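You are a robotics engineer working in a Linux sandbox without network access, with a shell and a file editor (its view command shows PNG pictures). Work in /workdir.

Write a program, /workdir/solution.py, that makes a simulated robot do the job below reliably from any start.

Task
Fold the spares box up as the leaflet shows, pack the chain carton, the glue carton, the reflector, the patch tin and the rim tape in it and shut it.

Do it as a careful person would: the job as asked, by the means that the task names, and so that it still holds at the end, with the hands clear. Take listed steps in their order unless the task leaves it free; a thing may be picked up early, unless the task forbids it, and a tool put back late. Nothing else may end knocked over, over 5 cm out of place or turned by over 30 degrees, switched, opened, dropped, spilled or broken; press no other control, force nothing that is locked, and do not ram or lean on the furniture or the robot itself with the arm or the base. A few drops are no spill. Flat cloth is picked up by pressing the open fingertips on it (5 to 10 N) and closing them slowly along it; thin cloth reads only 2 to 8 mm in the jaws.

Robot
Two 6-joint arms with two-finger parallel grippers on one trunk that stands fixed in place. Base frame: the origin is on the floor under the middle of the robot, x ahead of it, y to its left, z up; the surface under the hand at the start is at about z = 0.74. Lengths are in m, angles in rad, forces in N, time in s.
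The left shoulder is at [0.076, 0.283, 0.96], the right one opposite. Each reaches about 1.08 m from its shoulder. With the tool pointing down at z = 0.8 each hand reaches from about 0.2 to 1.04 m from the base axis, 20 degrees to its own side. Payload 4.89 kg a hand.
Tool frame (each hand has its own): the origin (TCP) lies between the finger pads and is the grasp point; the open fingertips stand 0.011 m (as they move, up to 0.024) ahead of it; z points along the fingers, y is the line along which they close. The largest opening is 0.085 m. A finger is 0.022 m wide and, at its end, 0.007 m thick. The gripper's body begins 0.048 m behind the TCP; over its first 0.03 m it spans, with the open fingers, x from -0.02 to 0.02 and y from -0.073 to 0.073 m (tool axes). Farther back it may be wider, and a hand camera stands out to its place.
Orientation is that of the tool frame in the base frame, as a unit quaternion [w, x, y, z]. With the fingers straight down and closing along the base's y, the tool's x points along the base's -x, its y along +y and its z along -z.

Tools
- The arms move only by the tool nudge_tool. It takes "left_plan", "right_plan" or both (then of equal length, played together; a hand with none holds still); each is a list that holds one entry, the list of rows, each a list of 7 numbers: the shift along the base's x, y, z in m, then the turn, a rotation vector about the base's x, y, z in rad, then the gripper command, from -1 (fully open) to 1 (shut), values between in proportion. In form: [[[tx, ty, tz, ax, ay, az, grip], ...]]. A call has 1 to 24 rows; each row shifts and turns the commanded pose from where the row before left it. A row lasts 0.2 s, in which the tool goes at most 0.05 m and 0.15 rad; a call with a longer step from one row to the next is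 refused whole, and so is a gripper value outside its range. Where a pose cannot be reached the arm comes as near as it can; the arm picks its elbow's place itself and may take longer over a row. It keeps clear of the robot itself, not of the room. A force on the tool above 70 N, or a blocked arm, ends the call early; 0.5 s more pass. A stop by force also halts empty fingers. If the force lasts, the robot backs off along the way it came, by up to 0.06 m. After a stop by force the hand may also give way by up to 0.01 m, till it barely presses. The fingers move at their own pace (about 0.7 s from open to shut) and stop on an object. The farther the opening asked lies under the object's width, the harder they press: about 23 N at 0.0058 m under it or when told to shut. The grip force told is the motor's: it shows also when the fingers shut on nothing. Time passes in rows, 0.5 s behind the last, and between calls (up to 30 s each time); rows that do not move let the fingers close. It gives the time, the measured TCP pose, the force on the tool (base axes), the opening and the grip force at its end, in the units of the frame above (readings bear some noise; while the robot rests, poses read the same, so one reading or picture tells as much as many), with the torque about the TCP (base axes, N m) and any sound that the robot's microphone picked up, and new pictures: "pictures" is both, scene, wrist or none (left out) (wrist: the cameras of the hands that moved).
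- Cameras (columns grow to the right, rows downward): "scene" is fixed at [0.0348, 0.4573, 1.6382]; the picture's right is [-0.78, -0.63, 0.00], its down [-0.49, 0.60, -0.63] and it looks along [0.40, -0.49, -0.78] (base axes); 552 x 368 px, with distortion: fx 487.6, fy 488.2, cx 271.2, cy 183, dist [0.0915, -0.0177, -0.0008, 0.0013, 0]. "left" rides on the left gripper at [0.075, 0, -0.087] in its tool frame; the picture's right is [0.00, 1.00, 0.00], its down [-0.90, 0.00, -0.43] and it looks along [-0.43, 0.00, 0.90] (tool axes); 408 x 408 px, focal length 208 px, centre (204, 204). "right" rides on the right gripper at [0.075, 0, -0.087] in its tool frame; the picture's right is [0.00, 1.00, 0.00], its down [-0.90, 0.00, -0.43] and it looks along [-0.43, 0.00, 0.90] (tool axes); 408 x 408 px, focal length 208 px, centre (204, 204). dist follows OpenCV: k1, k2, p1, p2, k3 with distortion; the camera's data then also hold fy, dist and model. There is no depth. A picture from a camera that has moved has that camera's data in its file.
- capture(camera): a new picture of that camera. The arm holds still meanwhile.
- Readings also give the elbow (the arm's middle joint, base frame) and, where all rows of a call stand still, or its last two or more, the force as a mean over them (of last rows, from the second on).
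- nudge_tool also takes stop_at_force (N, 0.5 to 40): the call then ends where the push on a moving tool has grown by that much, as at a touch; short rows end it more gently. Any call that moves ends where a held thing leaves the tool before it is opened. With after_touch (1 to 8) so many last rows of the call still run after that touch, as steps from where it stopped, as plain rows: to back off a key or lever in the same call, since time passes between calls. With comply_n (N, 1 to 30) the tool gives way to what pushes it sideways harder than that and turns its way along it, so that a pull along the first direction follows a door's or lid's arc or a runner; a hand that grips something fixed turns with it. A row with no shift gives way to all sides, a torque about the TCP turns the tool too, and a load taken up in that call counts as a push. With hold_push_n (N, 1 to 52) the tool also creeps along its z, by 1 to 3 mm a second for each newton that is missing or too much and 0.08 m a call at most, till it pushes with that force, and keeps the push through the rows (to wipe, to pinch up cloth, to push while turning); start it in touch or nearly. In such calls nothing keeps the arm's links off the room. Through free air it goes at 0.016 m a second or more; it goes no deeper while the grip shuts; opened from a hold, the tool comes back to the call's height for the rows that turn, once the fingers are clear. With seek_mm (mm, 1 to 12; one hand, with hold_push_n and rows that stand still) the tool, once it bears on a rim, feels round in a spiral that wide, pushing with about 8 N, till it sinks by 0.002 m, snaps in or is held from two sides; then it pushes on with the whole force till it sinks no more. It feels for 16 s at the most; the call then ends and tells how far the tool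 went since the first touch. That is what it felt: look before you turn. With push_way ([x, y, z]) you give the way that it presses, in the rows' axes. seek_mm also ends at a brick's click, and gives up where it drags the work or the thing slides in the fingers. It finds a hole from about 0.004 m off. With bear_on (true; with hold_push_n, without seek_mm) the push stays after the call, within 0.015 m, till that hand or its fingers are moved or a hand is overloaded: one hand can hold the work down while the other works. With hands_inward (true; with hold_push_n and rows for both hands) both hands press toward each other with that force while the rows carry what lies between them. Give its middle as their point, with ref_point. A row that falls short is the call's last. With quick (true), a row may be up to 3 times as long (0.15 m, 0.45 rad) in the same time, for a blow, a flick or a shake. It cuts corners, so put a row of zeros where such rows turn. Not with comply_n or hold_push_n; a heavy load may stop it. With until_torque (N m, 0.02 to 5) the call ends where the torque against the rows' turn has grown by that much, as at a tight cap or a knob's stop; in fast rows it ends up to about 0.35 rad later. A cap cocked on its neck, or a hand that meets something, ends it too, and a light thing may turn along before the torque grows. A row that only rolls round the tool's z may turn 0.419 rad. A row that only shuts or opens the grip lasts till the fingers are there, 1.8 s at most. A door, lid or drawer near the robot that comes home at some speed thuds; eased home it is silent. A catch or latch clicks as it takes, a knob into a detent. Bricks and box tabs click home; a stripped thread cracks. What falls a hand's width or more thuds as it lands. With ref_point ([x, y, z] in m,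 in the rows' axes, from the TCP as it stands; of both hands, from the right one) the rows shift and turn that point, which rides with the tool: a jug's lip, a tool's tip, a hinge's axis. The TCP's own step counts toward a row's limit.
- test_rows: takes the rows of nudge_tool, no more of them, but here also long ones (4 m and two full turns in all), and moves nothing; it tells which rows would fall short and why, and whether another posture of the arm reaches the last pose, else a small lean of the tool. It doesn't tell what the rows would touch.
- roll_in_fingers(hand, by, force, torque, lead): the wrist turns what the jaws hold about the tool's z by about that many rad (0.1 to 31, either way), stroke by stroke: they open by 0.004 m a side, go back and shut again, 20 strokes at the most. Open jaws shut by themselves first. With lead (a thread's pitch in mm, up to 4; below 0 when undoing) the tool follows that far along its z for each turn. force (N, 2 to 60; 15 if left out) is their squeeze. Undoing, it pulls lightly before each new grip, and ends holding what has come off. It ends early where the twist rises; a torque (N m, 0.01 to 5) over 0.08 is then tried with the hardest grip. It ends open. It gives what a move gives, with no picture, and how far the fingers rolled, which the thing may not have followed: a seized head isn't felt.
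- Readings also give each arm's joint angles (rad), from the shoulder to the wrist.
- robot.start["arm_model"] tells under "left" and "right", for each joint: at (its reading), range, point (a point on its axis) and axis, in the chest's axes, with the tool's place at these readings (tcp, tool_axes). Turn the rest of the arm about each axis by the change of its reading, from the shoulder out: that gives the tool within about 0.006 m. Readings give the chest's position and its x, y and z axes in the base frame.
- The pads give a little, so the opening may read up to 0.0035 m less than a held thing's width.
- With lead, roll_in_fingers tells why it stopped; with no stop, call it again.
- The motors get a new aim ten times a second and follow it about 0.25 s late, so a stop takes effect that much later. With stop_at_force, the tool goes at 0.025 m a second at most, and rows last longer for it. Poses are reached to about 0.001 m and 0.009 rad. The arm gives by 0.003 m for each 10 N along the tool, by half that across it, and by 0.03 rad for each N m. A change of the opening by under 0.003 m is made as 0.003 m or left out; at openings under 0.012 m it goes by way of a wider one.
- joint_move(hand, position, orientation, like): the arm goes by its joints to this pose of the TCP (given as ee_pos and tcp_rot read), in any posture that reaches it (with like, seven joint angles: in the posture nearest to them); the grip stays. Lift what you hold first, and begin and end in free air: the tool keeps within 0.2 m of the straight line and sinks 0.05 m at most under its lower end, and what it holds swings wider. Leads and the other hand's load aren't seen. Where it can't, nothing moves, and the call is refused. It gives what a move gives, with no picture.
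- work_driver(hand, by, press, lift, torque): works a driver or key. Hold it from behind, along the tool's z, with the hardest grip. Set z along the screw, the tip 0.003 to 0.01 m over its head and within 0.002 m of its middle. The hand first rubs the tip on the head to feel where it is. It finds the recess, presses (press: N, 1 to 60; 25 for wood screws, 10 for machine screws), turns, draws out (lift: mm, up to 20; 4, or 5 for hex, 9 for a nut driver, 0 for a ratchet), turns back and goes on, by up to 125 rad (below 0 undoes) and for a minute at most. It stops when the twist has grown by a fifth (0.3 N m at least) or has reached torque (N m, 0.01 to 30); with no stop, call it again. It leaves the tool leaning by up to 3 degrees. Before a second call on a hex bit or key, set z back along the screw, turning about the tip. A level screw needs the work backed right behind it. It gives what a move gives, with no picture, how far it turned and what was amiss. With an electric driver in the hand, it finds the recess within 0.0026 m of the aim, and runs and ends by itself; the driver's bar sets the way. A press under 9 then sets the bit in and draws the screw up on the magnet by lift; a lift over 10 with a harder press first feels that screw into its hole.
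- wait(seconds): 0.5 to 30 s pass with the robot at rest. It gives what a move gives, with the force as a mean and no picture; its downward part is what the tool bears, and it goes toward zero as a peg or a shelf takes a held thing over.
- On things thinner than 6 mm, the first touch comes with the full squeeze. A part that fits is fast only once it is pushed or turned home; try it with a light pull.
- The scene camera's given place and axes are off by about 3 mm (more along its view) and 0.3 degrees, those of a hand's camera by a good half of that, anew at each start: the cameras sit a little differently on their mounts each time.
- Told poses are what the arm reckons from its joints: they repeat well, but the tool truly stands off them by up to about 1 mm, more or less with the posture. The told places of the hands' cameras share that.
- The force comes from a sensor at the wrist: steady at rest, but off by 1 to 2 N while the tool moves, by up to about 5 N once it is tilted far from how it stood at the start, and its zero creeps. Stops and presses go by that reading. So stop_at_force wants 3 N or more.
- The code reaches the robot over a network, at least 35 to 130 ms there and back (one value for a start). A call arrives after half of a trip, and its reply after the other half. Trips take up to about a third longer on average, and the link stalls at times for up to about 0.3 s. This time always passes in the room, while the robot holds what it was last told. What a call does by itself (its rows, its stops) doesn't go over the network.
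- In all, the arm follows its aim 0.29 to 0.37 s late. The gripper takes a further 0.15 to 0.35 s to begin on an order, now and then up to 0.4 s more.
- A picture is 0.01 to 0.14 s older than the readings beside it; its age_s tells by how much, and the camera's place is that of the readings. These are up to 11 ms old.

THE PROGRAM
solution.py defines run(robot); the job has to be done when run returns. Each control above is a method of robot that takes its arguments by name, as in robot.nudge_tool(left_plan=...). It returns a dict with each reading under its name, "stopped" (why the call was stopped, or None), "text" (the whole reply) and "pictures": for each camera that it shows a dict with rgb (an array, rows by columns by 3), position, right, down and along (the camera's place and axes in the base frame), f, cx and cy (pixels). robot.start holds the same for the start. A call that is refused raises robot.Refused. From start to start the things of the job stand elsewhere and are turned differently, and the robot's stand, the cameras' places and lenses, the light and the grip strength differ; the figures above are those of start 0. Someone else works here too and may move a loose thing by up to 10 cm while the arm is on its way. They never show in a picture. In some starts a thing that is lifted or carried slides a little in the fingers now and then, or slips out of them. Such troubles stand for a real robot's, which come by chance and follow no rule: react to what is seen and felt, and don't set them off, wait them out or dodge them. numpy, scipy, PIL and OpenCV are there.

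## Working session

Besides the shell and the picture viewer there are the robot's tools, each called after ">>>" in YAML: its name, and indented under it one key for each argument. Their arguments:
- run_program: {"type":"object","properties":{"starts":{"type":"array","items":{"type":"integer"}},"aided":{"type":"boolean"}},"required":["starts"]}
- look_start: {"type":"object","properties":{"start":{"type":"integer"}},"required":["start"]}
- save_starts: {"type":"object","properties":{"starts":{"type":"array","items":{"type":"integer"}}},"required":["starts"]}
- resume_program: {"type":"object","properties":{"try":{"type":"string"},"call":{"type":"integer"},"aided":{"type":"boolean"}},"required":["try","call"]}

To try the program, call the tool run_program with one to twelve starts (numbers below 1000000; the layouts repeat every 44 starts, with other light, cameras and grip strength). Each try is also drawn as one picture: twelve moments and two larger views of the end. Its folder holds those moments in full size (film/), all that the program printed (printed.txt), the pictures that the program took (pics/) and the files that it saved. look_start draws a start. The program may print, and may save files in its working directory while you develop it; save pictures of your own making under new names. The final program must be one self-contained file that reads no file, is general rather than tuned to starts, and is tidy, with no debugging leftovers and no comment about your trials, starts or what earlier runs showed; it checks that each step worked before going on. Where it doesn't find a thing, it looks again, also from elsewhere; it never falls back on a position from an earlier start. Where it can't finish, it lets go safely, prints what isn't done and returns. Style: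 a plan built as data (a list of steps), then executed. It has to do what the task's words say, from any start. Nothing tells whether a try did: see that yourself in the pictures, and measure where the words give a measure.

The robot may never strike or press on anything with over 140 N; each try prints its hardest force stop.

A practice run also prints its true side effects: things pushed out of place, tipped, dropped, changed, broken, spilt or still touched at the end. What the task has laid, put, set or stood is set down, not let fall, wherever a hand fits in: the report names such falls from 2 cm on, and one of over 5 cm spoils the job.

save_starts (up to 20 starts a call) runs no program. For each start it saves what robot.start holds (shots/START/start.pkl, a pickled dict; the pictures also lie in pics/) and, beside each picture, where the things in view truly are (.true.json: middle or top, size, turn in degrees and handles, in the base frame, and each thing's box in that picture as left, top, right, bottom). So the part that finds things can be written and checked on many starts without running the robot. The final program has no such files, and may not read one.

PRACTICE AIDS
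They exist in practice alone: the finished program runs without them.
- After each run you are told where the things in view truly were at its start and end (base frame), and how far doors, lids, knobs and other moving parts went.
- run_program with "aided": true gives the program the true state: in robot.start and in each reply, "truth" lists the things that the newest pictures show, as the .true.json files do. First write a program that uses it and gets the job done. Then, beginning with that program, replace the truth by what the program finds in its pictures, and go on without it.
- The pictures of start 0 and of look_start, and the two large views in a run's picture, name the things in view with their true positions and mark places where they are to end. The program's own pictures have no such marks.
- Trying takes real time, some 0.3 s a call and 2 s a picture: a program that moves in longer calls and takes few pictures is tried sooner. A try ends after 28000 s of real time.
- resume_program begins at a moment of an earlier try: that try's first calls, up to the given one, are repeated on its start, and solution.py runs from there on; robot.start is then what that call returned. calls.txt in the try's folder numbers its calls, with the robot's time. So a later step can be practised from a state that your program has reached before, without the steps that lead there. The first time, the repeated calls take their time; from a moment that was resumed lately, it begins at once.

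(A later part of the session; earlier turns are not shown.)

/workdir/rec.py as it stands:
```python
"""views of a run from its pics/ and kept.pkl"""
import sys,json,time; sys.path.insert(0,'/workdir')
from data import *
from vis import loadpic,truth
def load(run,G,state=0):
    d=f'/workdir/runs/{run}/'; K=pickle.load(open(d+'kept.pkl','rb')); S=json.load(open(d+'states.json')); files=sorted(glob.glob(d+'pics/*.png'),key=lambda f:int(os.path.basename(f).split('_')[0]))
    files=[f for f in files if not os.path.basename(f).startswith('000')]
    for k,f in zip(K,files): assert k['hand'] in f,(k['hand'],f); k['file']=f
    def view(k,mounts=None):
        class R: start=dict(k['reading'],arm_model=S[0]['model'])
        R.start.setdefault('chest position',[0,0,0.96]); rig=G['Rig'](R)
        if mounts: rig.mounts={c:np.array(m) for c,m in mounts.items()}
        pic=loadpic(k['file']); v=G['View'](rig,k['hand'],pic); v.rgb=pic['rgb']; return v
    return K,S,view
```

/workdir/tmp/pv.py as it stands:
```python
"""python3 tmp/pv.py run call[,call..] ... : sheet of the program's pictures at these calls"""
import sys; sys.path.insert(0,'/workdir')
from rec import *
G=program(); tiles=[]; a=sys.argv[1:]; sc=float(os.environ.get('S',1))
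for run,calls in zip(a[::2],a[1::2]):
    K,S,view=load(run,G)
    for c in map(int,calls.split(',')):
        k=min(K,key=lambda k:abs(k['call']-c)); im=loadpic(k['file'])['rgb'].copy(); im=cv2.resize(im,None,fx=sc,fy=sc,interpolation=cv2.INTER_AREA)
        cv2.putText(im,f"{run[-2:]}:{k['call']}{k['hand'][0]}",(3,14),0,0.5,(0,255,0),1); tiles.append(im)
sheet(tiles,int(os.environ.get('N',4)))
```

>>> run_program:
  starts: [524,525,527,510,488,490,496,500,498,514]
  aided: true

```text
start 524: the program ran to its end; ended at 1092 s after 492 calls; force stops 0; side effects: spares patches was dropped, not set down; chain carton was let fall 4 cm into its place; patch tin was let fall 7 cm into its place; picture: runs/065_start524/film.png
truly, at the start (base frame, m): spares box middle [0.566, -0.248, 0.741], turned 177.0 degrees; chain carton middle [0.616, 0.261, 0.76], turned -15.0 degrees; spares box inside top [0.566, -0.249, 0.743], turned 177.0 degrees; glue carton middle [0.599, 0.193, 0.759], turned -22.0 degrees; reflector middle [0.535, 0.146, 0.758], turned -13.0 degrees; patch tin middle [0.613, 0.103, 0.758], turned -8.0 degrees; rim tape middle [0.523, 0.068, 0.757], turned -18.0 degrees; box leaflet middle [0.841, -0.271, 0.873], turned -93.0 degrees; spares box left side middle [0.694, -0.255, 0.741], turned to 0.0 degrees (shut 90.0, open 0.0); spares box left front ear middle [0.701, -0.138, 0.741], turned to -0.0 degrees (shut 90.0, open 0.0); spares box left back ear middle [0.687, -0.373, 0.741], turned to 0.0 degrees (shut 90.0, open 0.0); spares box front wall middle [0.573, -0.13, 0.741], turned to -0.0 degrees (shut 90.0, open 0.0); spares box back wall middle [0.559, -0.366, 0.741], turned to -0.0 degrees (shut 90.0, open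 0.0); spares box wall top middle [0.575, -0.1, 0.741], turned to -0.0 degrees (shut 90.0, open 0.0); spares box inner wall middle [0.577, -0.07, 0.741], turned to -0.0 degrees (shut 90.0, open 0.0); spares board middle [0.582, 0.154, 0.744], turned -18.0 degrees
truly, at the end (base frame, m): spares box middle [0.533, -0.243, 0.741], turned 153.0 degrees; chain carton middle [0.507, -0.204, 0.754], turned 63.0 degrees; spares box inside top [0.532, -0.244, 0.743], turned 153.0 degrees; glue carton middle [0.567, -0.27, 0.756], turned 152.0 degrees; reflector middle [0.591, -0.224, 0.752], turned -117.0 degrees; patch tin middle [0.475, -0.274, 0.752], turned -85.0 degrees; rim tape middle [0.543, -0.306, 0.751], turned -112.0 degrees; spares box lid flap middle [0.385, -0.532, 0.823], turned to 9.7 degrees (shut 90.0, open 0.0); spares box lid middle [0.431, -0.443, 0.782], turned to 9.5 degrees (shut 90.0, open 0.0); spares box right lid wing middle [0.324, -0.392, 0.783], turned to 0.0 degrees (shut 90.0, open 0.0); spares box left lid wing middle [0.534, -0.499, 0.783], turned to 0.1 degrees (shut 90.0, open 0.0); spares box back wall middle [0.48, -0.348, 0.746], turned to 10.8 degrees (shut 90.0, open 0.0); spares box right back ear middle [0.429, -0.288, 0.769], turned to 91.4 degrees (shut 90.0, open 0.0)
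truly, parts that move: spares box left side turns from 90 (shut) to 0 (open) degrees: 0 at the start, 0 to 153.5 on the way, 89 at the end; spares box left front ear turns from 90 (shut) to 0 (open) degrees: -0 at the start, -54.3 to 163.5 on the way, 89.6 at the end; spares box left back ear turns from 90 (shut) to 0 (open) degrees: 0 at the start, -54.3 to 163.7 on the way, 91.3 at the end; spares box front wall turns from 90 (shut) to 0 (open) degrees: -0 at the start, -0.2 to 90.5 on the way, 89.5 at the end; spares box back wall turns from 90 (shut) to 0 (open) degrees: -0 at the start, -0.1 to 90 on the way, 10.8 at the end; spares box wall top turns from 90 (shut) to 0 (open) degrees: -0 at the start, -0.3 to 86.1 on the way, 85.7 at the end; spares box inner wall turns from 90 (shut) to 0 (open) degrees: -0 at the start, -0 to 122.5 on the way, 93.5 at the end; spares box right lid wing turns from 90 (shut) to 0 (open) degrees: 0 at the start, 0 to 0.1 on the way, 0 at the end
Trying again, as the chain carton slipped out of the fingers.
Trying again, as the glue carton slipped out of the fingers.
Trying again, as the patch tin slipped out of the fingers.
Stopped, as LAST. Not done: fold the far wing up; fold the near wing up; fold the flap up; lift the lid; shut the lid

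start 525: the program ran to its end; ended at 1081 s after 516 calls; force stops 0; side effects: none; picture: runs/065_start525/film.png
truly, at the start (base frame, m): spares box middle [0.507, -0.269, 0.741], turned -179.0 degrees; chain carton middle [0.646, 0.181, 0.76], turned -58.0 degrees; spares box inside top [0.507, -0.271, 0.743], turned -179.0 degrees; glue carton middle [0.587, 0.144, 0.759], turned -65.0 degrees; reflector middle [0.509, 0.154, 0.758], turned -56.0 degrees; patch tin middle [0.535, 0.069, 0.758], turned -51.0 degrees; rim tape middle [0.446, 0.106, 0.757], turned -61.0 degrees; spares board middle [0.548, 0.128, 0.744], turned -61.0 degrees; spares box front wall middle [0.506, -0.151, 0.741], turned to -0.0 degrees (shut 90.0, open 0.0); spares box wall top middle [0.505, -0.121, 0.741], turned to -0.0 degrees (shut 90.0, open 0.0); spares box inner wall middle [0.505, -0.092, 0.741], turned to -0.0 degrees (shut 90.0, open 0.0); spares box left front ear middle [0.634, -0.15, 0.741], turned to -0.0 degrees (shut 90.0, open 0.0); spares box left side middle [0.636, -0.267, 0.741], turned to 0.0 degrees (shut 90.0, open 0.0); spares box right front ear middle [0.378, -0.154, 0.741], turned to -0.0 degrees (shut 90.0, open 0.0); spares box right side middle [0.379, -0.271, 0.741], turned to 0.0 degrees (shut 90.0, open 0.0); box leaflet middle [0.796, -0.271, 0.873], turned -80.0 degrees
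truly, at the end (base frame, m): spares box middle [0.505, -0.268, 0.741], turned -179.0 degrees; chain carton middle [0.465, -0.242, 0.754], turned 91.0 degrees; spares box inside top [0.505, -0.269, 0.743], turned -179.0 degrees; glue carton middle [0.547, -0.276, 0.753], turned -179.0 degrees; reflector middle [0.547, -0.225, 0.752], turned 91.0 degrees; patch tin middle [0.467, -0.324, 0.752], turned 42.0 degrees; rim tape middle [0.544, -0.321, 0.751], turned 12.0 degrees; spares box lid flap middle [0.508, -0.592, 0.824], turned to 9.2 degrees (shut 90.0, open 0.0); spares box right lid wing middle [0.39, -0.497, 0.784], turned to 0.2 degrees (shut 90.0, open 0.0); spares box lid middle [0.507, -0.492, 0.782], turned to 9.4 degrees (shut 90.0, open 0.0); spares box right back ear middle [0.433, -0.356, 0.769], turned to 90.7 degrees (shut 90.0, open 0.0); spares box back wall middle [0.506, -0.385, 0.747], turned to 11.3 degrees (shut 90.0, open 0.0); spares box left lid wing middle [0.625, -0.494, 0.784], turned to 0.1 degrees (shut 90.0, open 0.0)
truly, parts that move: spares box front wall turns from 90 (shut) to 0 (open) degrees: -0 at the start, -0.1 to 90.6 on the way, 89.5 at the end; spares box wall top turns from 90 (shut) to 0 (open) degrees: -0 at the start, -0.2 to 85.7 on the way, 85.5 at the end; spares box inner wall turns from 90 (shut) to 0 (open) degrees: -0 at the start, -0 to 126.6 on the way, 93.7 at the end; spares box left front ear turns from 90 (shut) to 0 (open) degrees: -0 at the start, -61.8 to 165.2 on the way, 89.6 at the end; spares box left side turns from 90 (shut) to 0 (open) degrees: 0 at the start, 0 to 155.8 on the way, 89 at the end; spares box right front ear turns from 90 (shut) to 0 (open) degrees: -0 at the start, -71.5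 to 162.8 on the way, 89.6 at the end; spares box right side turns from 90 (shut) to 0 (open) degrees: 0 at the start, 0 to 158.8 on the way, 89 at the end; spares box right lid wing turns from 90 (shut) to 0 (open) degrees: 0 at the start, 0 to 0.2 on the way, 0.2 at the end
Trying again, as the chain carton slipped out of the fingers.
Trying again, as the glue carton slipped out of the fingers.
Trying again, as the reflector slipped out of the fingers.
Trying again, as the patch tin slipped out of the fingers.
Trying again, as the rim tape slipped out of the fingers.
Stopped, as LAST. Not done: fold the far wing up; fold the near wing up; fold the flap up; lift the lid; shut the lid

start 527: the program ran to its end; ended at 1008 s after 427 calls; force stops 0; side effects: spares reflector was dropped, not set down; reflector was let fall 7 cm into its place; picture: runs/065_start527/film.png
truly, at the start (base frame, m): spares box middle [0.431, -0.101, 0.741], turned 165.0 degrees; chain carton middle [0.581, 0.376, 0.76], turned -46.0 degrees; spares box inside top [0.43, -0.103, 0.743], turned 165.0 degrees; glue carton middle [0.531, 0.327, 0.759], turned -53.0 degrees; reflector middle [0.452, 0.319, 0.758], turned -44.0 degrees; patch tin middle [0.496, 0.242, 0.758], turned -39.0 degrees; rim tape middle [0.401, 0.259, 0.757], turned -49.0 degrees; spares box left front ear middle [0.584, -0.02, 0.741], turned to -0.0 degrees (shut 90.0, open 0.0); box leaflet middle [0.75, -0.128, 0.873], turned -92.0 degrees; spares box left side middle [0.555, -0.134, 0.741], turned to 0.0 degrees (shut 90.0, open 0.0); spares box front wall middle [0.461, 0.013, 0.741], turned to -0.0 degrees (shut 90.0, open 0.0); spares box wall top middle [0.468, 0.042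, 0.741], turned to -0.0 degrees (shut 90.0, open 0.0); spares box inner wall middle [0.475, 0.07, 0.741], turned to -0.0 degrees (shut 90.0, open 0.0); spares board middle [0.496, 0.302, 0.744], turned -49.0 degrees; spares box left back ear middle [0.525, -0.247, 0.741], turned to 0.0 degrees (shut 90.0, open 0.0); spares box back wall middle [0.401, -0.216, 0.741], turned to -0.0 degrees (shut 90.0, open 0.0)
truly, at the end (base frame, m): spares box middle [0.449, -0.008, 0.741], turned 167.0 degrees; chain carton middle [0.417, 0.027, 0.754], turned -103.0 degrees; spares box inside top [0.448, -0.009, 0.743], turned 167.0 degrees; glue carton middle [0.488, -0.025, 0.753], turned 166.0 degrees; reflector middle [0.423, 0.191, 0.758], turned -42.0 degrees; patch tin middle [0.496, 0.242, 0.758], turned -39.0 degrees; rim tape middle [0.401, 0.259, 0.757], turned -49.0 degrees; spares box lid flap middle [0.374, -0.324, 0.822], turned to 9.4 degrees (shut 90.0, open 0.0); spares board middle [0.496, 0.302, 0.744], turned -49.0 degrees
truly, parts that move: spares box left front ear turns from 90 (shut) to 0 (open) degrees: -0 at the start, -62.9 to 162.2 on the way, 89.6 at the end; spares box left side turns from 90 (shut) to 0 (open) degrees: 0 at the start, 0 to 156.1 on the way, 89 at the end; spares box front wall turns from 90 (shut) to 0 (open) degrees: -0 at the start, -0.1 to 90.6 on the way, 89.5 at the end; spares box wall top turns from 90 (shut) to 0 (open) degrees: -0 at the start, -0.2 to 88 on the way, 86.5 at the end; spares box inner wall turns from 90 (shut) to 0 (open) degrees: -0 at the start, -0 to 128.3 on the way, 92.7 at the end; spares box left back ear turns from 90 (shut) to 0 (open) degrees: 0 at the start, -62.8 to 163 on the way,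 91 at the end; spares box back wall turns from 90 (shut) to 0 (open) degrees: -0 at the start, -0.1 to 89.4 on the way, 11.3 at the end; spares box right front ear turns from 90 (shut) to 0 (open) degrees: -0 at the start, -66.9 to 163.9 on the way, 89.6 at the end
Trying again, as the glue carton slipped out of the fingers.
Stopped, as the reflector is nowhere to be seen. Not done: pack the reflector; pack the patch tin; pack the rim tape; fold the far wing up; fold the near wing up; fold the flap up; lift the lid; shut the lid

start 510: the program ran to its end; ended at 1114 s after 499 calls; force stops 0; side effects: spares patches was dropped, not set down; patch tin was let fall 7 cm into its place; picture: runs/065_start510/film.png
truly, at the start (base frame, m): spares box middle [0.458, -0.136, 0.741], turned -174.0 degrees; chain carton middle [0.686, 0.212, 0.76], turned -95.0 degrees; spares box inside top [0.458, -0.138, 0.743], turned -174.0 degrees; glue carton middle [0.617, 0.217, 0.759], turned -102.0 degrees; reflector middle [0.56, 0.272, 0.758], turned -93.0 degrees; patch tin middle [0.53, 0.188, 0.758], turned -88.0 degrees; rim tape middle [0.481, 0.271, 0.757], turned -98.0 degrees; box leaflet middle [0.732, -0.11, 0.873], turned -85.0 degrees; spares box left side middle [0.585, -0.122, 0.741], turned to 0.0 degrees (shut 90.0, open 0.0); spares box left back ear middle [0.598, -0.239, 0.741], turned to 0.0 degrees (shut 90.0, open 0.0); spares box left front ear middle [0.572, -0.006, 0.741], turned to -0.0 degrees (shut 90.0, open 0.0); spares box back wall middle [0.47, -0.254, 0.741], turned to -0.0 degrees (shut 90.0, open 0.0); spares box front wall middle [0.445, -0.019, 0.741], turned to -0.0 degrees (shut 90.0, open 0.0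); spares board middle [0.576, 0.227, 0.744], turned -98.0 degrees; spares box wall top middle [0.442, 0.011, 0.741], turned to -0.0 degrees (shut 90.0, open 0.0); spares box inner wall middle [0.438, 0.04, 0.741], turned to -0.0 degrees (shut 90.0, open 0.0)
truly, at the end (base frame, m): spares box middle [0.455, -0.026, 0.741], turned 170.0 degrees; chain carton middle [0.425, 0.003, 0.754], turned 84.0 degrees; spares box inside top [0.455, -0.028, 0.743], turned 170.0 degrees; glue carton middle [0.494, -0.042, 0.753], turned -9.0 degrees; spares box lid flap middle [0.401, -0.346, 0.825], turned to 9.2 degrees (shut 90.0, open 0.0)
truly, parts that move: spares box left side turns from 90 (shut) to 0 (open) degrees: 0 at the start, 0 to 157.7 on the way, 90.2 at the end; spares box left back ear turns from 90 (shut) to 0 (open) degrees: 0 at the start, -68 to 165.1 on the way, 92.2 at the end; spares box left front ear turns from 90 (shut) to 0 (open) degrees: -0 at the start, -68 to 164.4 on the way, 89.6 at the end; spares box back wall turns from 90 (shut) to 0 (open) degrees: -0 at the start, -0.1 to 89.1 on the way, 11.4 at the end; spares box front wall turns from 90 (shut) to 0 (open) degrees: -0 at the start, -0.1 to 90.6 on the way, 89.5 at the end; spares box wall top turns from 90 (shut) to 0 (open) degrees: -0 at the start, -0.1 to 98.3 on the way, 89.4 at the end; spares box inner wall turns from 90 (shut) to 0 (open) degrees: -0 at the start, -0 to 109.2 on the way, 89.8 at the end; spares box right side turns from 90 (shut) to 0 (open) degrees: 0 at the start, 0 to 158.2 on the way, 90.1 at the end
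Trying again, as the reflector slipped out of the fingers.
Trying again, as the patch tin slipped out of the fingers.
Trying again, as the fingers do not get round the patch tin.
Trying again, as the patch tin is not between the fingers.
Trying again, as the patch tin is not between the fingers.
Stopped, as the patch tin is not between the fingers. Not done: pack the patch tin; pack the rim tape; fold the far wing up; fold the near wing up; fold the flap up; lift the lid; shut the lid

start 488: the program ran to its end; ended at 1050 s after 482 calls; force stops 0; side effects: none; picture: runs/065_start488/film.png
truly, at the start (base frame, m): spares box middle [0.466, -0.292, 0.741], turned -165.0 degrees; chain carton middle [0.472, 0.116, 0.76], turned 96.0 degrees; spares box inside top [0.466, -0.294, 0.743], turned -165.0 degrees; glue carton middle [0.541, 0.124, 0.759], turned 89.0 degrees; reflector middle [0.608, 0.082, 0.758], turned 98.0 degrees; patch tin middle [0.621, 0.17, 0.758], turned 103.0 degrees; rim tape middle [0.685, 0.098, 0.757], turned 93.0 degrees; box leaflet middle [0.766, -0.275, 0.873], turned -86.0 degrees; spares box left back ear middle [0.621, -0.371, 0.741], turned to 0.0 degrees (shut 90.0, open 0.0); spares box left side middle [0.59, -0.258, 0.741], turned to 0.0 degrees (shut 90.0, open 0.0); spares box back wall middle [0.498, -0.406, 0.741], turned to -0.0 degrees (shut 90.0, open 0.0); spares board middle [0.584, 0.123, 0.744], turned 93.0 degrees; spares box left lid wing middle [0.642, -0.487, 0.741], turned to 0.0 degrees (shut 90.0, open 0.0); spares box left front ear middle [0.558, -0.145, 0.741], turned to -0.0 degrees (shut 90.0, open 0.0); spares box lid middle [0.528, -0.515, 0.741], turned to 0.0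 degrees (shut 90.0, open 0.0); spares box front wall middle [0.435, -0.178, 0.741], turned to -0.0 degrees (shut 90.0, open 0.0)
truly, at the end (base frame, m): spares box middle [0.495, -0.229, 0.741], turned -172.0 degrees; chain carton middle [0.453, -0.21, 0.754], turned 97.0 degrees; spares box inside top [0.495, -0.231, 0.743], turned -172.0 degrees; glue carton middle [0.538, -0.233, 0.753], turned 8.0 degrees; reflector middle [0.53, -0.182, 0.752], turned -82.0 degrees; patch tin middle [0.464, -0.285, 0.752], turned -163.0 degrees; rim tape middle [0.54, -0.276, 0.751], turned 98.0 degrees; spares box right lid wing middle [0.41, -0.471, 0.783], turned to 0.2 degrees (shut 90.0, open 0.0); spares box lid flap middle [0.54, -0.551, 0.823], turned to 9.3 degrees (shut 90.0, open 0.0); spares box lid middle [0.526, -0.452, 0.782], turned to 9.3 degrees (shut 90.0, open 0.0); spares box right back ear middle [0.435, -0.326, 0.769], turned to 91.5 degrees (shut 90.0, open 0.0)
truly, parts that move: spares box left back ear turns from 90 (shut) to 0 (open) degrees: 0 at the start, -66.7 to 163.3 on the way, 91 at the end; spares box left side turns from 90 (shut) to 0 (open) degrees: 0 at the start, 0 to 157.3 on the way, 89 at the end; spares box back wall turns from 90 (shut) to 0 (open) degrees: -0 at the start, -0.1 to 89.7 on the way, 11 at the end; spares box left lid wing turns from 90 (shut) to 0 (open) degrees: 0 at the start, 0 to 0.1 on the way, 0.1 at the end; spares box left front ear turns from 90 (shut) to 0 (open) degrees: -0 at the start, -66.7 to 162.3 on the way, 89.6 at the end; spares box lid turns from 90 (shut) to 0 (open) degrees: 0 at the start, -0.1 to 9.3 on the way, 9.3 at the end; spares box front wall turns from 90 (shut) to 0 (open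) degrees: -0 at the start, -0.1 to 90.6 on the way, 89.5 at the end; spares box wall top turns from 90 (shut) to 0 (open) degrees: -0 at the start, -0.2 to 86 on the way, 84.8 at the end
Trying again, as the glue carton slipped out of the fingers.
Trying again, as the reflector slipped out of the fingers.
Trying again, as the patch tin slipped out of the fingers.
Stopped, as LAST. Not done: fold the far wing up; fold the near wing up; fold the flap up; lift the lid; shut the lid

start 490: the program ran to its end; ended at 1243 s after 570 calls; force stops 0; side effects: spares reflector was dropped, not set down; reflector was let fall 6 cm into its place; picture: runs/065_start490/film.png
truly, at the start (base frame, m): spares box middle [0.383, -0.193, 0.741], turned 170.0 degrees; chain carton middle [0.423, 0.305, 0.76], turned 3.0 degrees; spares box inside top [0.382, -0.195, 0.743], turned 170.0 degrees; glue carton middle [0.426, 0.235, 0.759], turned -4.0 degrees; reflector middle [0.38, 0.171, 0.758], turned 5.0 degrees; patch tin middle [0.467, 0.152, 0.758], turned 10.0 degrees; rim tape middle [0.392, 0.093, 0.757], turned 0.0 degrees; box leaflet middle [0.688, -0.221, 0.873], turned -81.0 degrees; spares box left front ear middle [0.529, -0.099, 0.741], turned to -0.0 degrees (shut 90.0, open 0.0); spares box left side middle [0.509, -0.215, 0.741], turned to 0.0 degrees (shut 90.0, open 0.0); spares board middle [0.422, 0.193, 0.744], turned 0.0 degrees; spares box left back ear middle [0.488, -0.331, 0.741], turned to 0.0 degrees (shut 90.0, open 0.0); spares box front wall middle [0.403, -0.076, 0.741], turned to -0.0 degrees (shut 90.0, open 0.0); spares box wall top middle [0.408, -0.047, 0.741], turned to -0.0 degrees (shut 90.0, open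 0.0); inner tube box middle [0.69, 0.55, 0.692], turned -97.0 degrees; spares box inner wall middle [0.413, -0.018, 0.741], turned to -0.0 degrees (shut 90.0, open 0.0)
truly, at the end (base frame, m): spares box middle [0.471, -0.373, 0.741], turned -166.0 degrees; chain carton middle [0.427, -0.356, 0.754], turned -76.0 degrees; spares box inside top [0.471, -0.374, 0.743], turned -166.0 degrees; glue carton middle [0.514, -0.372, 0.753], turned 14.0 degrees; reflector middle [0.515, -0.344, 0.765], turned 104.0 degrees; rim tape middle [0.392, 0.093, 0.757], turned 0.0 degrees; spares box right lid wing middle [0.412, -0.622, 0.784], turned to 0.1 degrees (shut 90.0, open 0.0); spares box right back ear middle [0.422, -0.476, 0.768], turned to 90.4 degrees (shut 90.0, open 0.0); spares box lid flap middle [0.55, -0.688, 0.824], turned to 8.5 degrees (shut 90.0, open 0.0); spares box lid middle [0.525, -0.591, 0.782], turned to 9.2 degrees (shut 90.0, open 0.0); spares box right side middle [0.372, -0.397, 0.768], turned to 89.1 degrees (shut 90.0, open 0.0); spares box back wall middle [0.499, -0.487, 0.747], turned to 11.4 degrees (shut 90.0, open 0.0); spares box left back ear middle [0.562, -0.44, 0.768], turned to 90.3 degrees (shut 90.0, open 0.0); spares board middle [0.422, 0.193, 0.744], turned 0.0 degrees; spares box right front ear middle [0.379, -0.304, 0.768], turned to 89.6 degrees (shut 90.0, open 0.0); spares box wall top middle [0.449, -0.287, 0.795], turned to 86.4 degrees (shut 90.0, open 0.0)
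truly, parts that move: spares box left front ear turns from 90 (shut) to 0 (open) degrees: -0 at the start, -68.4 to 164.5 on the way, 89.6 at the end; spares box left side turns from 90 (shut) to 0 (open) degrees: 0 at the start, 0 to 157.8 on the way, 89.9 at the end; spares box left back ear turns from 90 (shut) to 0 (open) degrees: 0 at the start, -68.3 to 162.6 on the way, 90.3 at the end; spares box front wall turns from 90 (shut) to 0 (open) degrees: -0 at the start, -0.1 to 90.5 on the way, 89.5 at the end; spares box wall top turns from 90 (shut) to 0 (open) degrees: -0 at the start, -0.2 to 87.6 on the way, 86.4 at the end; spares box inner wall turns from 90 (shut) to 0 (open) degrees: -0 at the start, -0 to 130.1 on the way, 92.8 at the end; spares box back wall turns from 90 (shut) to 0 (open) degrees: -0 at the start, -0.1 to 88.9 on the way, 11.4 at the end; spares box lid flap turns from 90 (shut) to 0 (open) degrees: 0 at the start, -0.8 to 29.4 on the way, 8.5 at the end
Trying again, as the glue carton is not between the fingers.
Trying again, as the glue carton slipped out of the fingers.
Trying again, as the reflector slipped out of the fingers.
Trying again, as the reflector is not between the fingers.
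Trying again, as the reflector is not between the fingers.
Trying again, as the reflector is not between the fingers.
Stopped, as the reflector is not between the fingers. Not done: pack the reflector; pack the patch tin; pack the rim tape; fold the far wing up; fold the near wing up; fold the flap up; lift the lid; shut the lid

start 496: the program ran to its end; ended at 998 s after 444 calls; force stops 0; side effects: reflector was let fall 3 cm into its place; picture: runs/065_start496/film.png
truly, at the start (base frame, m): spares box middle [0.453, -0.112, 0.741], turned 178.0 degrees; chain carton middle [0.452, 0.411, 0.76], turned -14.0 degrees; spares box inside top [0.453, -0.113, 0.743], turned 178.0 degrees; glue carton middle [0.436, 0.343, 0.759], turned -21.0 degrees; reflector middle [0.374, 0.295, 0.758], turned -12.0 degrees; patch tin middle [0.452, 0.253, 0.758], turned -7.0 degrees; rim tape middle [0.363, 0.217, 0.757], turned -17.0 degrees; box leaflet middle [0.724, -0.024, 0.873], turned -84.0 degrees; spares box left front ear middle [0.586, 0.001, 0.741], turned to -0.0 degrees (shut 90.0, open 0.0); spares box left side middle [0.581, -0.117, 0.741], turned to 0.0 degrees (shut 90.0, open 0.0); spares box front wall middle [0.458, 0.007, 0.741], turned to -0.0 degrees (shut 90.0, open 0.0); spares box wall top middle [0.459, 0.037, 0.741], turned to -0.0 degrees (shut 90.0, open 0.0); spares box inner wall middle [0.46, 0.066, 0.741], turned to -0.0 degrees (shut 90.0, open 0.0); spares box left back ear middle [0.576, -0.234, 0.741], turned to 0.0 degrees (shut 90.0, open 0.0); spares box back wall middle [0.448, -0.23, 0.741], turned to -0.0 degrees (shut 90.0, open 0.0); spares box right front ear middle [0.33, 0.011, 0.741],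 turned to -0.0 degrees (shut 90.0, open 0.0)
truly, at the end (base frame, m): spares box middle [0.434, -0.163, 0.741], turned -150.0 degrees; chain carton middle [0.388, -0.161, 0.754], turned -60.0 degrees; spares box inside top [0.435, -0.164, 0.743], turned -150.0 degrees; glue carton middle [0.477, -0.149, 0.753], turned -150.0 degrees; reflector middle [0.431, 0.177, 0.781], turned -114.0 degrees; patch tin middle [0.452, 0.253, 0.758], turned -7.0 degrees; rim tape middle [0.363, 0.217, 0.757], turned -17.0 degrees; spares box right lid wing middle [0.445, -0.419, 0.784], turned to 0.3 degrees (shut 90.0, open 0.0); spares board middle [0.42, 0.304, 0.744], turned -17.0 degrees; spares box lid flap middle [0.595, -0.445, 0.824], turned to 9.1 degrees (shut 90.0, open 0.0); spares box lid middle [0.545, -0.358, 0.782], turned to 9.1 degrees (shut 90.0, open 0.0)
truly, parts that move: spares box left front ear turns from 90 (shut) to 0 (open) degrees: -0 at the start, -66.3 to 164.9 on the way, 89.6 at the end; spares box left side turns from 90 (shut) to 0 (open) degrees: 0 at the start, 0 to 157.2 on the way, 89 at the end; spares box front wall turns from 90 (shut) to 0 (open) degrees: -0 at the start, -0.1 to 90.6 on the way, 89.5 at the end; spares box wall top turns from 90 (shut) to 0 (open) degrees: -0 at the start, -0.3 to 86.9 on the way, 86.7 at the end; spares box inner wall turns from 90 (shut) to 0 (open) degrees: -0 at the start, -0 to 127.4 on the way, 92.6 at the end; spares box left back ear turns from 90 (shut) to 0 (open) degrees: 0 at the start, -66.2 to 165.9 on the way, 92.1 at the end; spares box back wall turns from 90 (shut) to 0 (open) degrees: -0 at the start, -0.1 to 87.1 on the way, 11.4 at the end; spares box right front ear turns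 from 90 (shut) to 0 (open) degrees: -0 at the start, -69 to 163.9 on the way, 89.6 at the end
Trying again, as the chain carton slipped out of the fingers.
Trying again, as the reflector slipped out of the fingers.
Stopped, as there is no room for the hands to pack the reflector. Not done: pack the reflector; pack the patch tin; pack the rim tape; fold the far wing up; fold the near wing up; fold the flap up; lift the lid; shut the lid

start 500: the program ran to its end; ended at 1047 s after 474 calls; force stops 0; side effects: none; picture: runs/065_start500/film.png
truly, at the start (base frame, m): spares box middle [0.434, -0.179, 0.741], turned 171.0 degrees; spares box inside top [0.434, -0.181, 0.743], turned 171.0 degrees; glue carton middle [0.486, 0.183, 0.759], turned 87.0 degrees; reflector middle [0.55, 0.138, 0.758], turned 96.0 degrees; patch tin middle [0.567, 0.225, 0.758], turned 101.0 degrees; rim tape middle [0.628, 0.151, 0.757], turned 91.0 degrees; box leaflet middle [0.733, -0.17, 0.873], turned -94.0 degrees; spares box left side middle [0.561, -0.2, 0.741], turned to 0.0 degrees (shut 90.0, open 0.0); spares box left back ear middle [0.541, -0.316, 0.741], turned to 0.0 degrees (shut 90.0, open 0.0); spares board middle [0.528, 0.18, 0.744], turned 91.0 degrees; spares box left front ear middle [0.579, -0.084, 0.741], turned to -0.0 degrees (shut 90.0, open 0.0); spares box back wall middle [0.415, -0.296, 0.741], turned to -0.0 degrees (shut 90.0, open 0.0); spares box front wall middle [0.453, -0.062, 0.741], turned to -0.0 degrees (shut 90.0, open 0.0); spares box wall top middle [0.458, -0.033, 0.741], turned to -0.0 degrees (shut 90.0, open 0.0); spares box inner wall middle [0.463, -0.004, 0.741], turned to -0.0 degrees (shut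 90.0, open 0.0); spares box right side middle [0.308, -0.158, 0.741], turned to 0.0 degrees (shut 90.0, open 0.0)
truly, at the end (base frame, m): spares box middle [0.48, -0.165, 0.741], turned 177.0 degrees; chain carton middle [0.442, -0.139, 0.754], turned 87.0 degrees; spares box inside top [0.479, -0.167, 0.743], turned 177.0 degrees; glue carton middle [0.521, -0.176, 0.753], turned -2.0 degrees; reflector middle [0.524, -0.124, 0.752], turned -92.0 degrees; patch tin middle [0.44, -0.216, 0.752], turned 133.0 degrees; rim tape middle [0.516, -0.22, 0.751], turned 87.0 degrees; spares box lid flap middle [0.465, -0.49, 0.823], turned to 9.1 degrees (shut 90.0, open 0.0); spares box right lid wing middle [0.351, -0.388, 0.783], turned to 0.1 degrees (shut 90.0, open 0.0); spares box lid middle [0.469, -0.39, 0.782], turned to 9.0 degrees (shut 90.0, open 0.0); spares box left lid wing middle [0.587, -0.399, 0.783], turned to 0.2 degrees (shut 90.0, open 0.0)
truly, parts that move: spares box left side turns from 90 (shut) to 0 (open) degrees: 0 at the start, 0 to 156.4 on the way, 89 at the end; spares box left back ear turns from 90 (shut) to 0 (open) degrees: 0 at the start, -63.9 to 165 on the way, 91.8 at the end; spares box left front ear turns from 90 (shut) to 0 (open) degrees: -0 at the start, -64 to 163.9 on the way, 89.6 at the end; spares box back wall turns from 90 (shut) to 0 (open) degrees: -0 at the start, -0.1 to 89 on the way, 11.3 at the end; spares box front wall turns from 90 (shut) to 0 (open) degrees: -0 at the start, -0.2 to 90.5 on the way, 89.5 at the end; spares box wall top turns from 90 (shut) to 0 (open) degrees: -0 at the start, -0.1 to 86.1 on the way, 85.9 at the end; spares box inner wall turns from 90 (shut) to 0 (open) degrees: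 -0 at the start, -0 to 127.7 on the way, 93.3 at the end; spares box right side turns from 90 (shut) to 0 (open) degrees: 0 at the start, 0 to 157.9 on the way, 89 at the end
Trying again, as the glue carton slipped out of the fingers.
Trying again, as the reflector slipped out of the fingers.
Trying again, as the patch tin slipped out of the fingers.
Stopped, as LAST. Not done: fold the far wing up; fold the near wing up; fold the flap up; lift the lid; shut the lid

start 498: the program ran to its end; ended at 898 s after 384 calls; force stops 0; side effects: chain carton was let fall 4 cm into its place; picture: runs/065_start498/film.png
truly, at the start (base frame, m): spares box middle [0.453, -0.174, 0.741], turned -176.0 degrees; chain carton middle [0.315, 0.117, 0.76], turned 114.0 degrees; spares box inside top [0.453, -0.176, 0.743], turned -176.0 degrees; glue carton middle [0.379, 0.146, 0.759], turned 107.0 degrees; reflector middle [0.455, 0.125, 0.758], turned 116.0 degrees; patch tin middle [0.442, 0.213, 0.758], turned 121.0 degrees; rim tape middle [0.524, 0.164, 0.757], turned 111.0 degrees; box leaflet middle [0.722, -0.183, 0.873], turned -83.0 degrees; spares box left side middle [0.581, -0.165, 0.741], turned to 0.0 degrees (shut 90.0, open 0.0); spares box left front ear middle [0.572, -0.048, 0.741], turned to -0.0 degrees (shut 90.0, open 0.0); spares box front wall middle [0.444, -0.056, 0.741], turned to -0.0 degrees (shut 90.0, open 0.0); spares box left back ear middle [0.589, -0.282, 0.741], turned to 0.0 degrees (shut 90.0, open 0.0); spares box wall top middle [0.442, -0.027, 0.741], turned to -0.0 degrees (shut 90.0, open 0.0); spares box back wall middle [0.462, -0.292, 0.741], turned to -0.0 degrees (shut 90.0, open 0.0);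 spares board middle [0.42, 0.157, 0.744], turned 111.0 degrees; spares box inner wall middle [0.44, 0.003, 0.741], turned to -0.0 degrees (shut 90.0, open 0.0)
truly, at the end (base frame, m): spares box middle [0.434, -0.325, 0.741], turned 177.0 degrees; chain carton middle [0.386, -0.257, 0.787], turned 89.0 degrees; spares box inside top [0.434, -0.327, 0.743], turned 177.0 degrees; reflector middle [0.455, 0.125, 0.758], turned 116.0 degrees; patch tin middle [0.442, 0.213, 0.758], turned 121.0 degrees; rim tape middle [0.524, 0.164, 0.757], turned 111.0 degrees; spares box lid flap middle [0.419, -0.649, 0.824], turned to 9.6 degrees (shut 90.0, open 0.0); spares box right lid wing middle [0.306, -0.548, 0.783], turned to 0.2 degrees (shut 90.0, open 0.0); spares box lid middle [0.424, -0.55, 0.782], turned to 9.6 degrees (shut 90.0, open 0.0); spares box right back ear middle [0.357, -0.41, 0.768], turned to 89.5 degrees (shut 90.0, open 0.0); spares box left lid wing middle [0.541, -0.558, 0.783], turned to 0.1 degrees (shut 90.0, open 0.0); spares box back wall middle [0.428, -0.443, 0.747], turned to 11.0 degrees (shut 90.0, open 0.0); spares box left back ear middle [0.502, -0.416, 0.768], turned to 91.4 degrees (shut 90.0, open 0.0); spares box right side middle [0.332, -0.321, 0.768], turned to 89.1 degrees (shut 90.0, open 0.0); spares board middle [0.42, 0.157, 0.744], turned 111.0 degrees
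truly, parts that move: spares box left side turns from 90 (shut) to 0 (open) degrees: 0 at the start, 0 to 155.2 on the way, 89.8 at the end; spares box left front ear turns from 90 (shut) to 0 (open) degrees: -0 at the start, -60 to 162.8 on the way, 89.6 at the end; spares box front wall turns from 90 (shut) to 0 (open) degrees: -0 at the start, -0.1 to 90.6 on the way, 89.5 at the end; spares box left back ear turns from 90 (shut) to 0 (open) degrees: 0 at the start, -60 to 164.4 on the way, 91.4 at the end; spares box wall top turns from 90 (shut) to 0 (open) degrees: -0 at the start, -0.2 to 87.7 on the way, 87.2 at the end; spares box back wall turns from 90 (shut) to 0 (open) degrees: -0 at the start, -0.1 to 89 on the way, 11 at the end; spares box inner wall turns from 90 (shut) to 0 (open) degrees: -0 at the start, -0 to 129.5 on the way, 92 at the end; spares box right side turns from 90 (shut) to 0 (open) degrees: 0 at the start, 0 to 157.7 on the way, 89.1 at the end
Trying again, as the chain carton slipped out of the fingers.
Stopped, as there is no room for the hands to pack the chain carton. Not done: pack the chain carton; pack the glue carton; pack the reflector; pack the patch tin; pack the rim tape; fold the far wing up; fold the near wing up; fold the flap up; lift the lid; shut the lid

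start 514: the program ran to its end; ended at 960 s after 427 calls; force stops 0; side effects: none; picture: runs/065_start514/film.png
truly, at the start (base frame, m): spares box middle [0.458, 0.007, 0.741], turned 171.0 degrees; chain carton middle [0.753, 0.317, 0.76], turned -89.0 degrees; spares box inside top [0.457, 0.005, 0.743], turned 171.0 degrees; glue carton middle [0.683, 0.315, 0.759], turned -96.0 degrees; reflector middle [0.62, 0.363, 0.758], turned -87.0 degrees; patch tin middle [0.599, 0.277, 0.758], turned -82.0 degrees; rim tape middle [0.542, 0.354, 0.757], turned -92.0 degrees; spares box left side middle [0.584, -0.014, 0.741], turned to 0.0 degrees (shut 90.0, open 0.0); box leaflet middle [0.761, -0.074, 0.873], turned -94.0 degrees; spares box left front ear middle [0.603, 0.102, 0.741], turned to -0.0 degrees (shut 90.0, open 0.0); spares box left back ear middle [0.565, -0.13, 0.741], turned to 0.0 degrees (shut 90.0, open 0.0); spares box front wall middle [0.477, 0.124, 0.741], turned to -0.0 degrees (shut 90.0, open 0.0); spares box back wall middle [0.438, -0.11, 0.741], turned to -0.0 degrees (shut 90.0, open 0.0); spares box wall top middle [0.481, 0.153, 0.741], turned to -0.0 degrees (shut 90.0, open 0.0); spares board middle [0.641, 0.32, 0.744], turned -92.0 degrees; spares box inner wall middle [0.486, 0.182, 0.741], turned to 0.0 degrees (shut 90.0, open 0.0)
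truly, at the end (base frame, m): spares box middle [0.454, 0.008, 0.741], turned 170.0 degrees; chain carton middle [0.42, 0.04, 0.754], turned -101.0 degrees; spares box inside top [0.454, 0.007, 0.743], turned 170.0 degrees; glue carton middle [0.495, -0.01, 0.753], turned 169.0 degrees; reflector middle [0.504, 0.043, 0.752], turned 79.0 degrees; patch tin middle [0.408, -0.033, 0.752], turned -91.0 degrees; rim tape middle [0.483, -0.05, 0.751], turned -8.0 degrees; spares box lid flap middle [0.396, -0.312, 0.822], turned to 9.1 degrees (shut 90.0, open 0.0)
truly, parts that move: spares box left side turns from 90 (shut) to 0 (open) degrees: 0 at the start, 0 to 157.5 on the way, 89 at the end; spares box left front ear turns from 90 (shut) to 0 (open) degrees: -0 at the start, -67.3 to 164.7 on the way, 89.6 at the end; spares box left back ear turns from 90 (shut) to 0 (open) degrees: 0 at the start, -67.3 to 165.7 on the way, 92.4 at the end; spares box front wall turns from 90 (shut) to 0 (open) degrees: -0 at the start, -0.1 to 90.5 on the way, 89.5 at the end; spares box back wall turns from 90 (shut) to 0 (open) degrees: -0 at the start, -0.1 to 89.7 on the way, 11 at the end; spares box wall top turns from 90 (shut) to 0 (open) degrees: -0 at the start, -0.1 to 86.4 on the way, 86.1 at the end; spares box inner wall turns from 90 (shut) to 0 (open) degrees: 0 at the start, 0 to 126.8 on the way, 93.1 at the end; spares box right side turns from 90 (shut) to 0 (open) degrees: 0 at the start, 0 to 158.4 on the way, 89 at the end
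Trying again, as the reflector slipped out of the fingers.
Trying again, as the rim tape slipped out of the fingers.
Stopped, as LAST. Not done: fold the far wing up; fold the near wing up; fold the flap up; lift the lid; shut the lid
```

```bash
cd /workdir; for s in 524 527 510 490 496 498; do echo "== $s"; sed -n '/DROP/,$p' runs/065_start$s/log.txt | grep -v "seen  \|^END" | sed 's/array//g; s/PRINT Trying again, as//; s/pack the //; s/calls//' | cut -c1-130 | head -34; done
```

```text
== 524
  DROP chain carton f=0.94 tip [ 46. -51.  79.] (([ 38., -29.,  14.]), 94, 'board', ([  42., -358.]))
 the chain carton slipped out of the fingers.
> chain carton r sp77  352 352
  sight 355 chain carton [ 4.5  1.  -0.4] z 3.0 true 3 0.81
  set 46.0 6.1
> glue carton r sp77  370 370
  DROP glue carton f=0.71 tip [   6. -105.   79.] (([  33., -136.,   13.]), 11, 'board', ([  61., -254.]))
  sight 390 glue carton [ 0.1 -2.6  0. ] z 0 true 3 0.82
 the glue carton slipped out of the fingers.
> glue carton r sp77  394 394
  sight 397 glue carton [-2.3  1.5 -2.9] z 0 true 3 0.65
  set 19.6 17.1
> reflector r sp77  412 412
  set 36.0 6.8
> patch tin r sp77  431 431
  DROP patch tin f=0.97 tip [39. 51. 79.] (([39., 52., 12.]), 103, 'board', ([  27., -439.]))
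 the patch tin slipped out of the fingers.
> patch tin r sp77  455 455
  set 52.0 4.9
> rim tape r sp77  472 472
  set 49.7 5.3
PRINT Stopped, as LAST. Not done: fold the far wing up; fold the near wing up; fold the flap up; lift the lid; shut the lid
== 527
  DROP glue carton f=0.94 tip [-41.  -9.  80.] (([-40.,  -9.,  13.]), 6, 'board', ([ 231., -204.]))
 the glue carton slipped out of the fingers.
> glue carton r sp77  365 365
  set 25.5 7.2
> reflector r sp66  382 382
  DROP reflector f=0.30 tip [  37. -231.   80.] (([  71., -185.,   18.]), 151, 'board', ([  37., -124.]))
  sight NO 402 reflector 0.49/56
  sight NO 405 reflector 0.46/53
  sight NO 409 reflector 0.44/59
  sight NO 412 reflector 0.44/57
  sight NO 415 reflector 0.44/56
  sight NO 418 reflector 0.44/54
  sight NO 422 reflector 0.44/59
  sight NO 425 reflector 0.44/57
PRINT Stopped, as the reflector is nowhere to be seen. Not done: reflector; pack the patch tin; pack the rim tape; fold the far wi
== 510
  DROP reflector f=0.56 tip [ -48. -151.   80.] (([ -48., -161.,    9.]), 15, 'board', ([-109.,   34.]))
 the reflector slipped out of the fingers.
> reflector r sp77  397 397
  set 35.9 11.9
> patch tin r sp77  415 415
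  DROP patch tin f=0.65 tip [ 12. -42.  79.] (([-15., -49.,  22.]), 147, 'board', ([-218.,   70.]))
  sight 436 patch tin [ 1.2 -4.7 -0. ] z 3.0 true 13 0.97
 the patch tin slipped out of the fingers.
> patch tin r sp77  440 440
  sight 443 patch tin [5.1 2.2 0. ] z 23.0 true 13 0.33
  sight 449 patch tin [ 2.4 -4.  -0. ] z 3.0 true 13 0.83
 the fingers do not get round the patch tin.
> patch tin r sp77  453 453
  sight 456 patch tin [-1.  -0.6 -0. ] z 13.0 true 13 0.67
  sight 465 patch tin [-0.2  2.2 -0. ] z 23.0 true 13 0.76
 the patch tin is not between the fingers.
> patch tin r sp77  469 469
  sight 472 patch tin [-1.7 -0.8 -0. ] z 13.0 true 13 0.45
  sight 482 patch tin [-2.7  3.4  0. ] z 23.0 true 3 0.67
 the patch tin is not between the fingers.
> patch tin r sp77  486 486
  sight 498 patch tin [-1.1  2.   0. ] z 13.0 true 3 0.72
PRINT Stopped, as the patch tin is not between the fingers. Not done: patch tin; pack the rim tape; fold the far wing up; fold the
== 490
  DROP glue carton f=0.46 tip [ -83. -356.   80.] (([ -79., -347.,   10.]), 165, 'board', ([  42., -207.]))
 the glue carton slipped out of the fingers.
> glue carton r sp77  424 424
  set 25.6 6.8
> reflector r sp66  441 441
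  DROP reflector f=0.93 tip [-43. -68.  80.] (([-50., -16.,  25.]), 90, 'board', ([  96., -535.]))
  sight NO 462 reflector 0.50/33
  sight NO 465 reflector 0.44/42
  sight NO 469 reflector 0.39/41
  sight 472 reflector [23.4 79.6  0.3] z 3.0 true 16 0.88
 the reflector slipped out of the fingers.
> reflector r sp66  476 476
  sight 479 reflector [ 9.3 84.4 -0.2] z 33.0 true 16 0.89
  sight NO 487 reflector 0.02/21
  sight NO 490 reflector 0.86/11
  sight 494 reflector [12.7 81.3 -0.4] z 33.0 true 16 0.90
 the reflector is not between the fingers.
> reflector r sp65  498 498
  sight 501 reflector [ 8.1 83.5 -0.3] z 23.0 true 16 0.71
  sight NO 509 reflector 0.24/47
  sight NO 512 reflector 0.00/26
  sight NO 516 reflector 0.24/63
  sight NO 519 reflector 0.00/2
  sight NO 522 reflector 0.33/45
  sight NO 525 reflector 0.03/20
  sight 529 reflector [13.4 80.4 -0.8] z 23.0 true 16 0.90
 the reflector is not between the fingers.
> reflector r sp65  533 533
  sight NO 536 reflector 0.32/25
  sight NO 544 reflector 0.21/32
  sight 547 reflector [ 9.9 81.8  0. ] z 33.0 true 16 0.93
 the reflector is not between the fingers.
> reflector r sp65  551 551
  sight 554 reflector [-1.9 83.4 -0.2] z 23.0 true 16 0.92
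== 496
  DROP chain carton f=0.40 tip [-155. -290.   79.] (([-155., -291.,   20.]), 37, 'board', ([  44., -131.]))
 the chain carton slipped out of the fingers.
> chain carton r sp77  357 357
  set 45.9 5.8
> glue carton l sp70  374 376
  set 25.5 7.0
> reflector l sp77  394 394
  DROP reflector f=0.24 tip [-143. -330.   79.] (([-167., -295.,   41.]), 36, 'board', ([  48., -119.]))
  sight NO 414 reflector 0.39/57
  sight NO 418 reflector 0.40/37
  sight NO 422 reflector 0.38/57
  sight NO 425 reflector 0.64/34
  sight NO 428 reflector 0.39/57
  sight NO 432 reflector 0.45/38
  sight NO 436 reflector 0.37/57
  sight 439 reflector [ 211.1 -130.1   24.7] z 0 true 32 0.70
 the reflector slipped out of the fingers.
PRINT Stopped, as there is no room for the hands to reflector. Not done: pack the reflector; pack the patch tin; pack the rim tape
== 498
  DROP chain carton f=0.85 tip [ 51. -75.  81.] (([ 51., -68.,  47.]), 91, 'board', ([ 375., -178.]))
  sight NO 375 chain carton 0.44/85
  sight 378 chain carton [12.5  2.2  4.5] z 13.0 true 36 0.48
 the chain carton slipped out of the fingers.
PRINT Stopped, as there is no room for the hands to chain carton. Not done: pack the chain carton; pack the glue carton; pack the 
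```

```bash
cd /workdir; S=0.9 N=4 python3 tmp/pv.py 065_start527 402,405 065_start496 414,418 065_start490 462,479 065_start510 443,472 065_start498 375,378 065_start524 397,355
```

```text
(no output)
```

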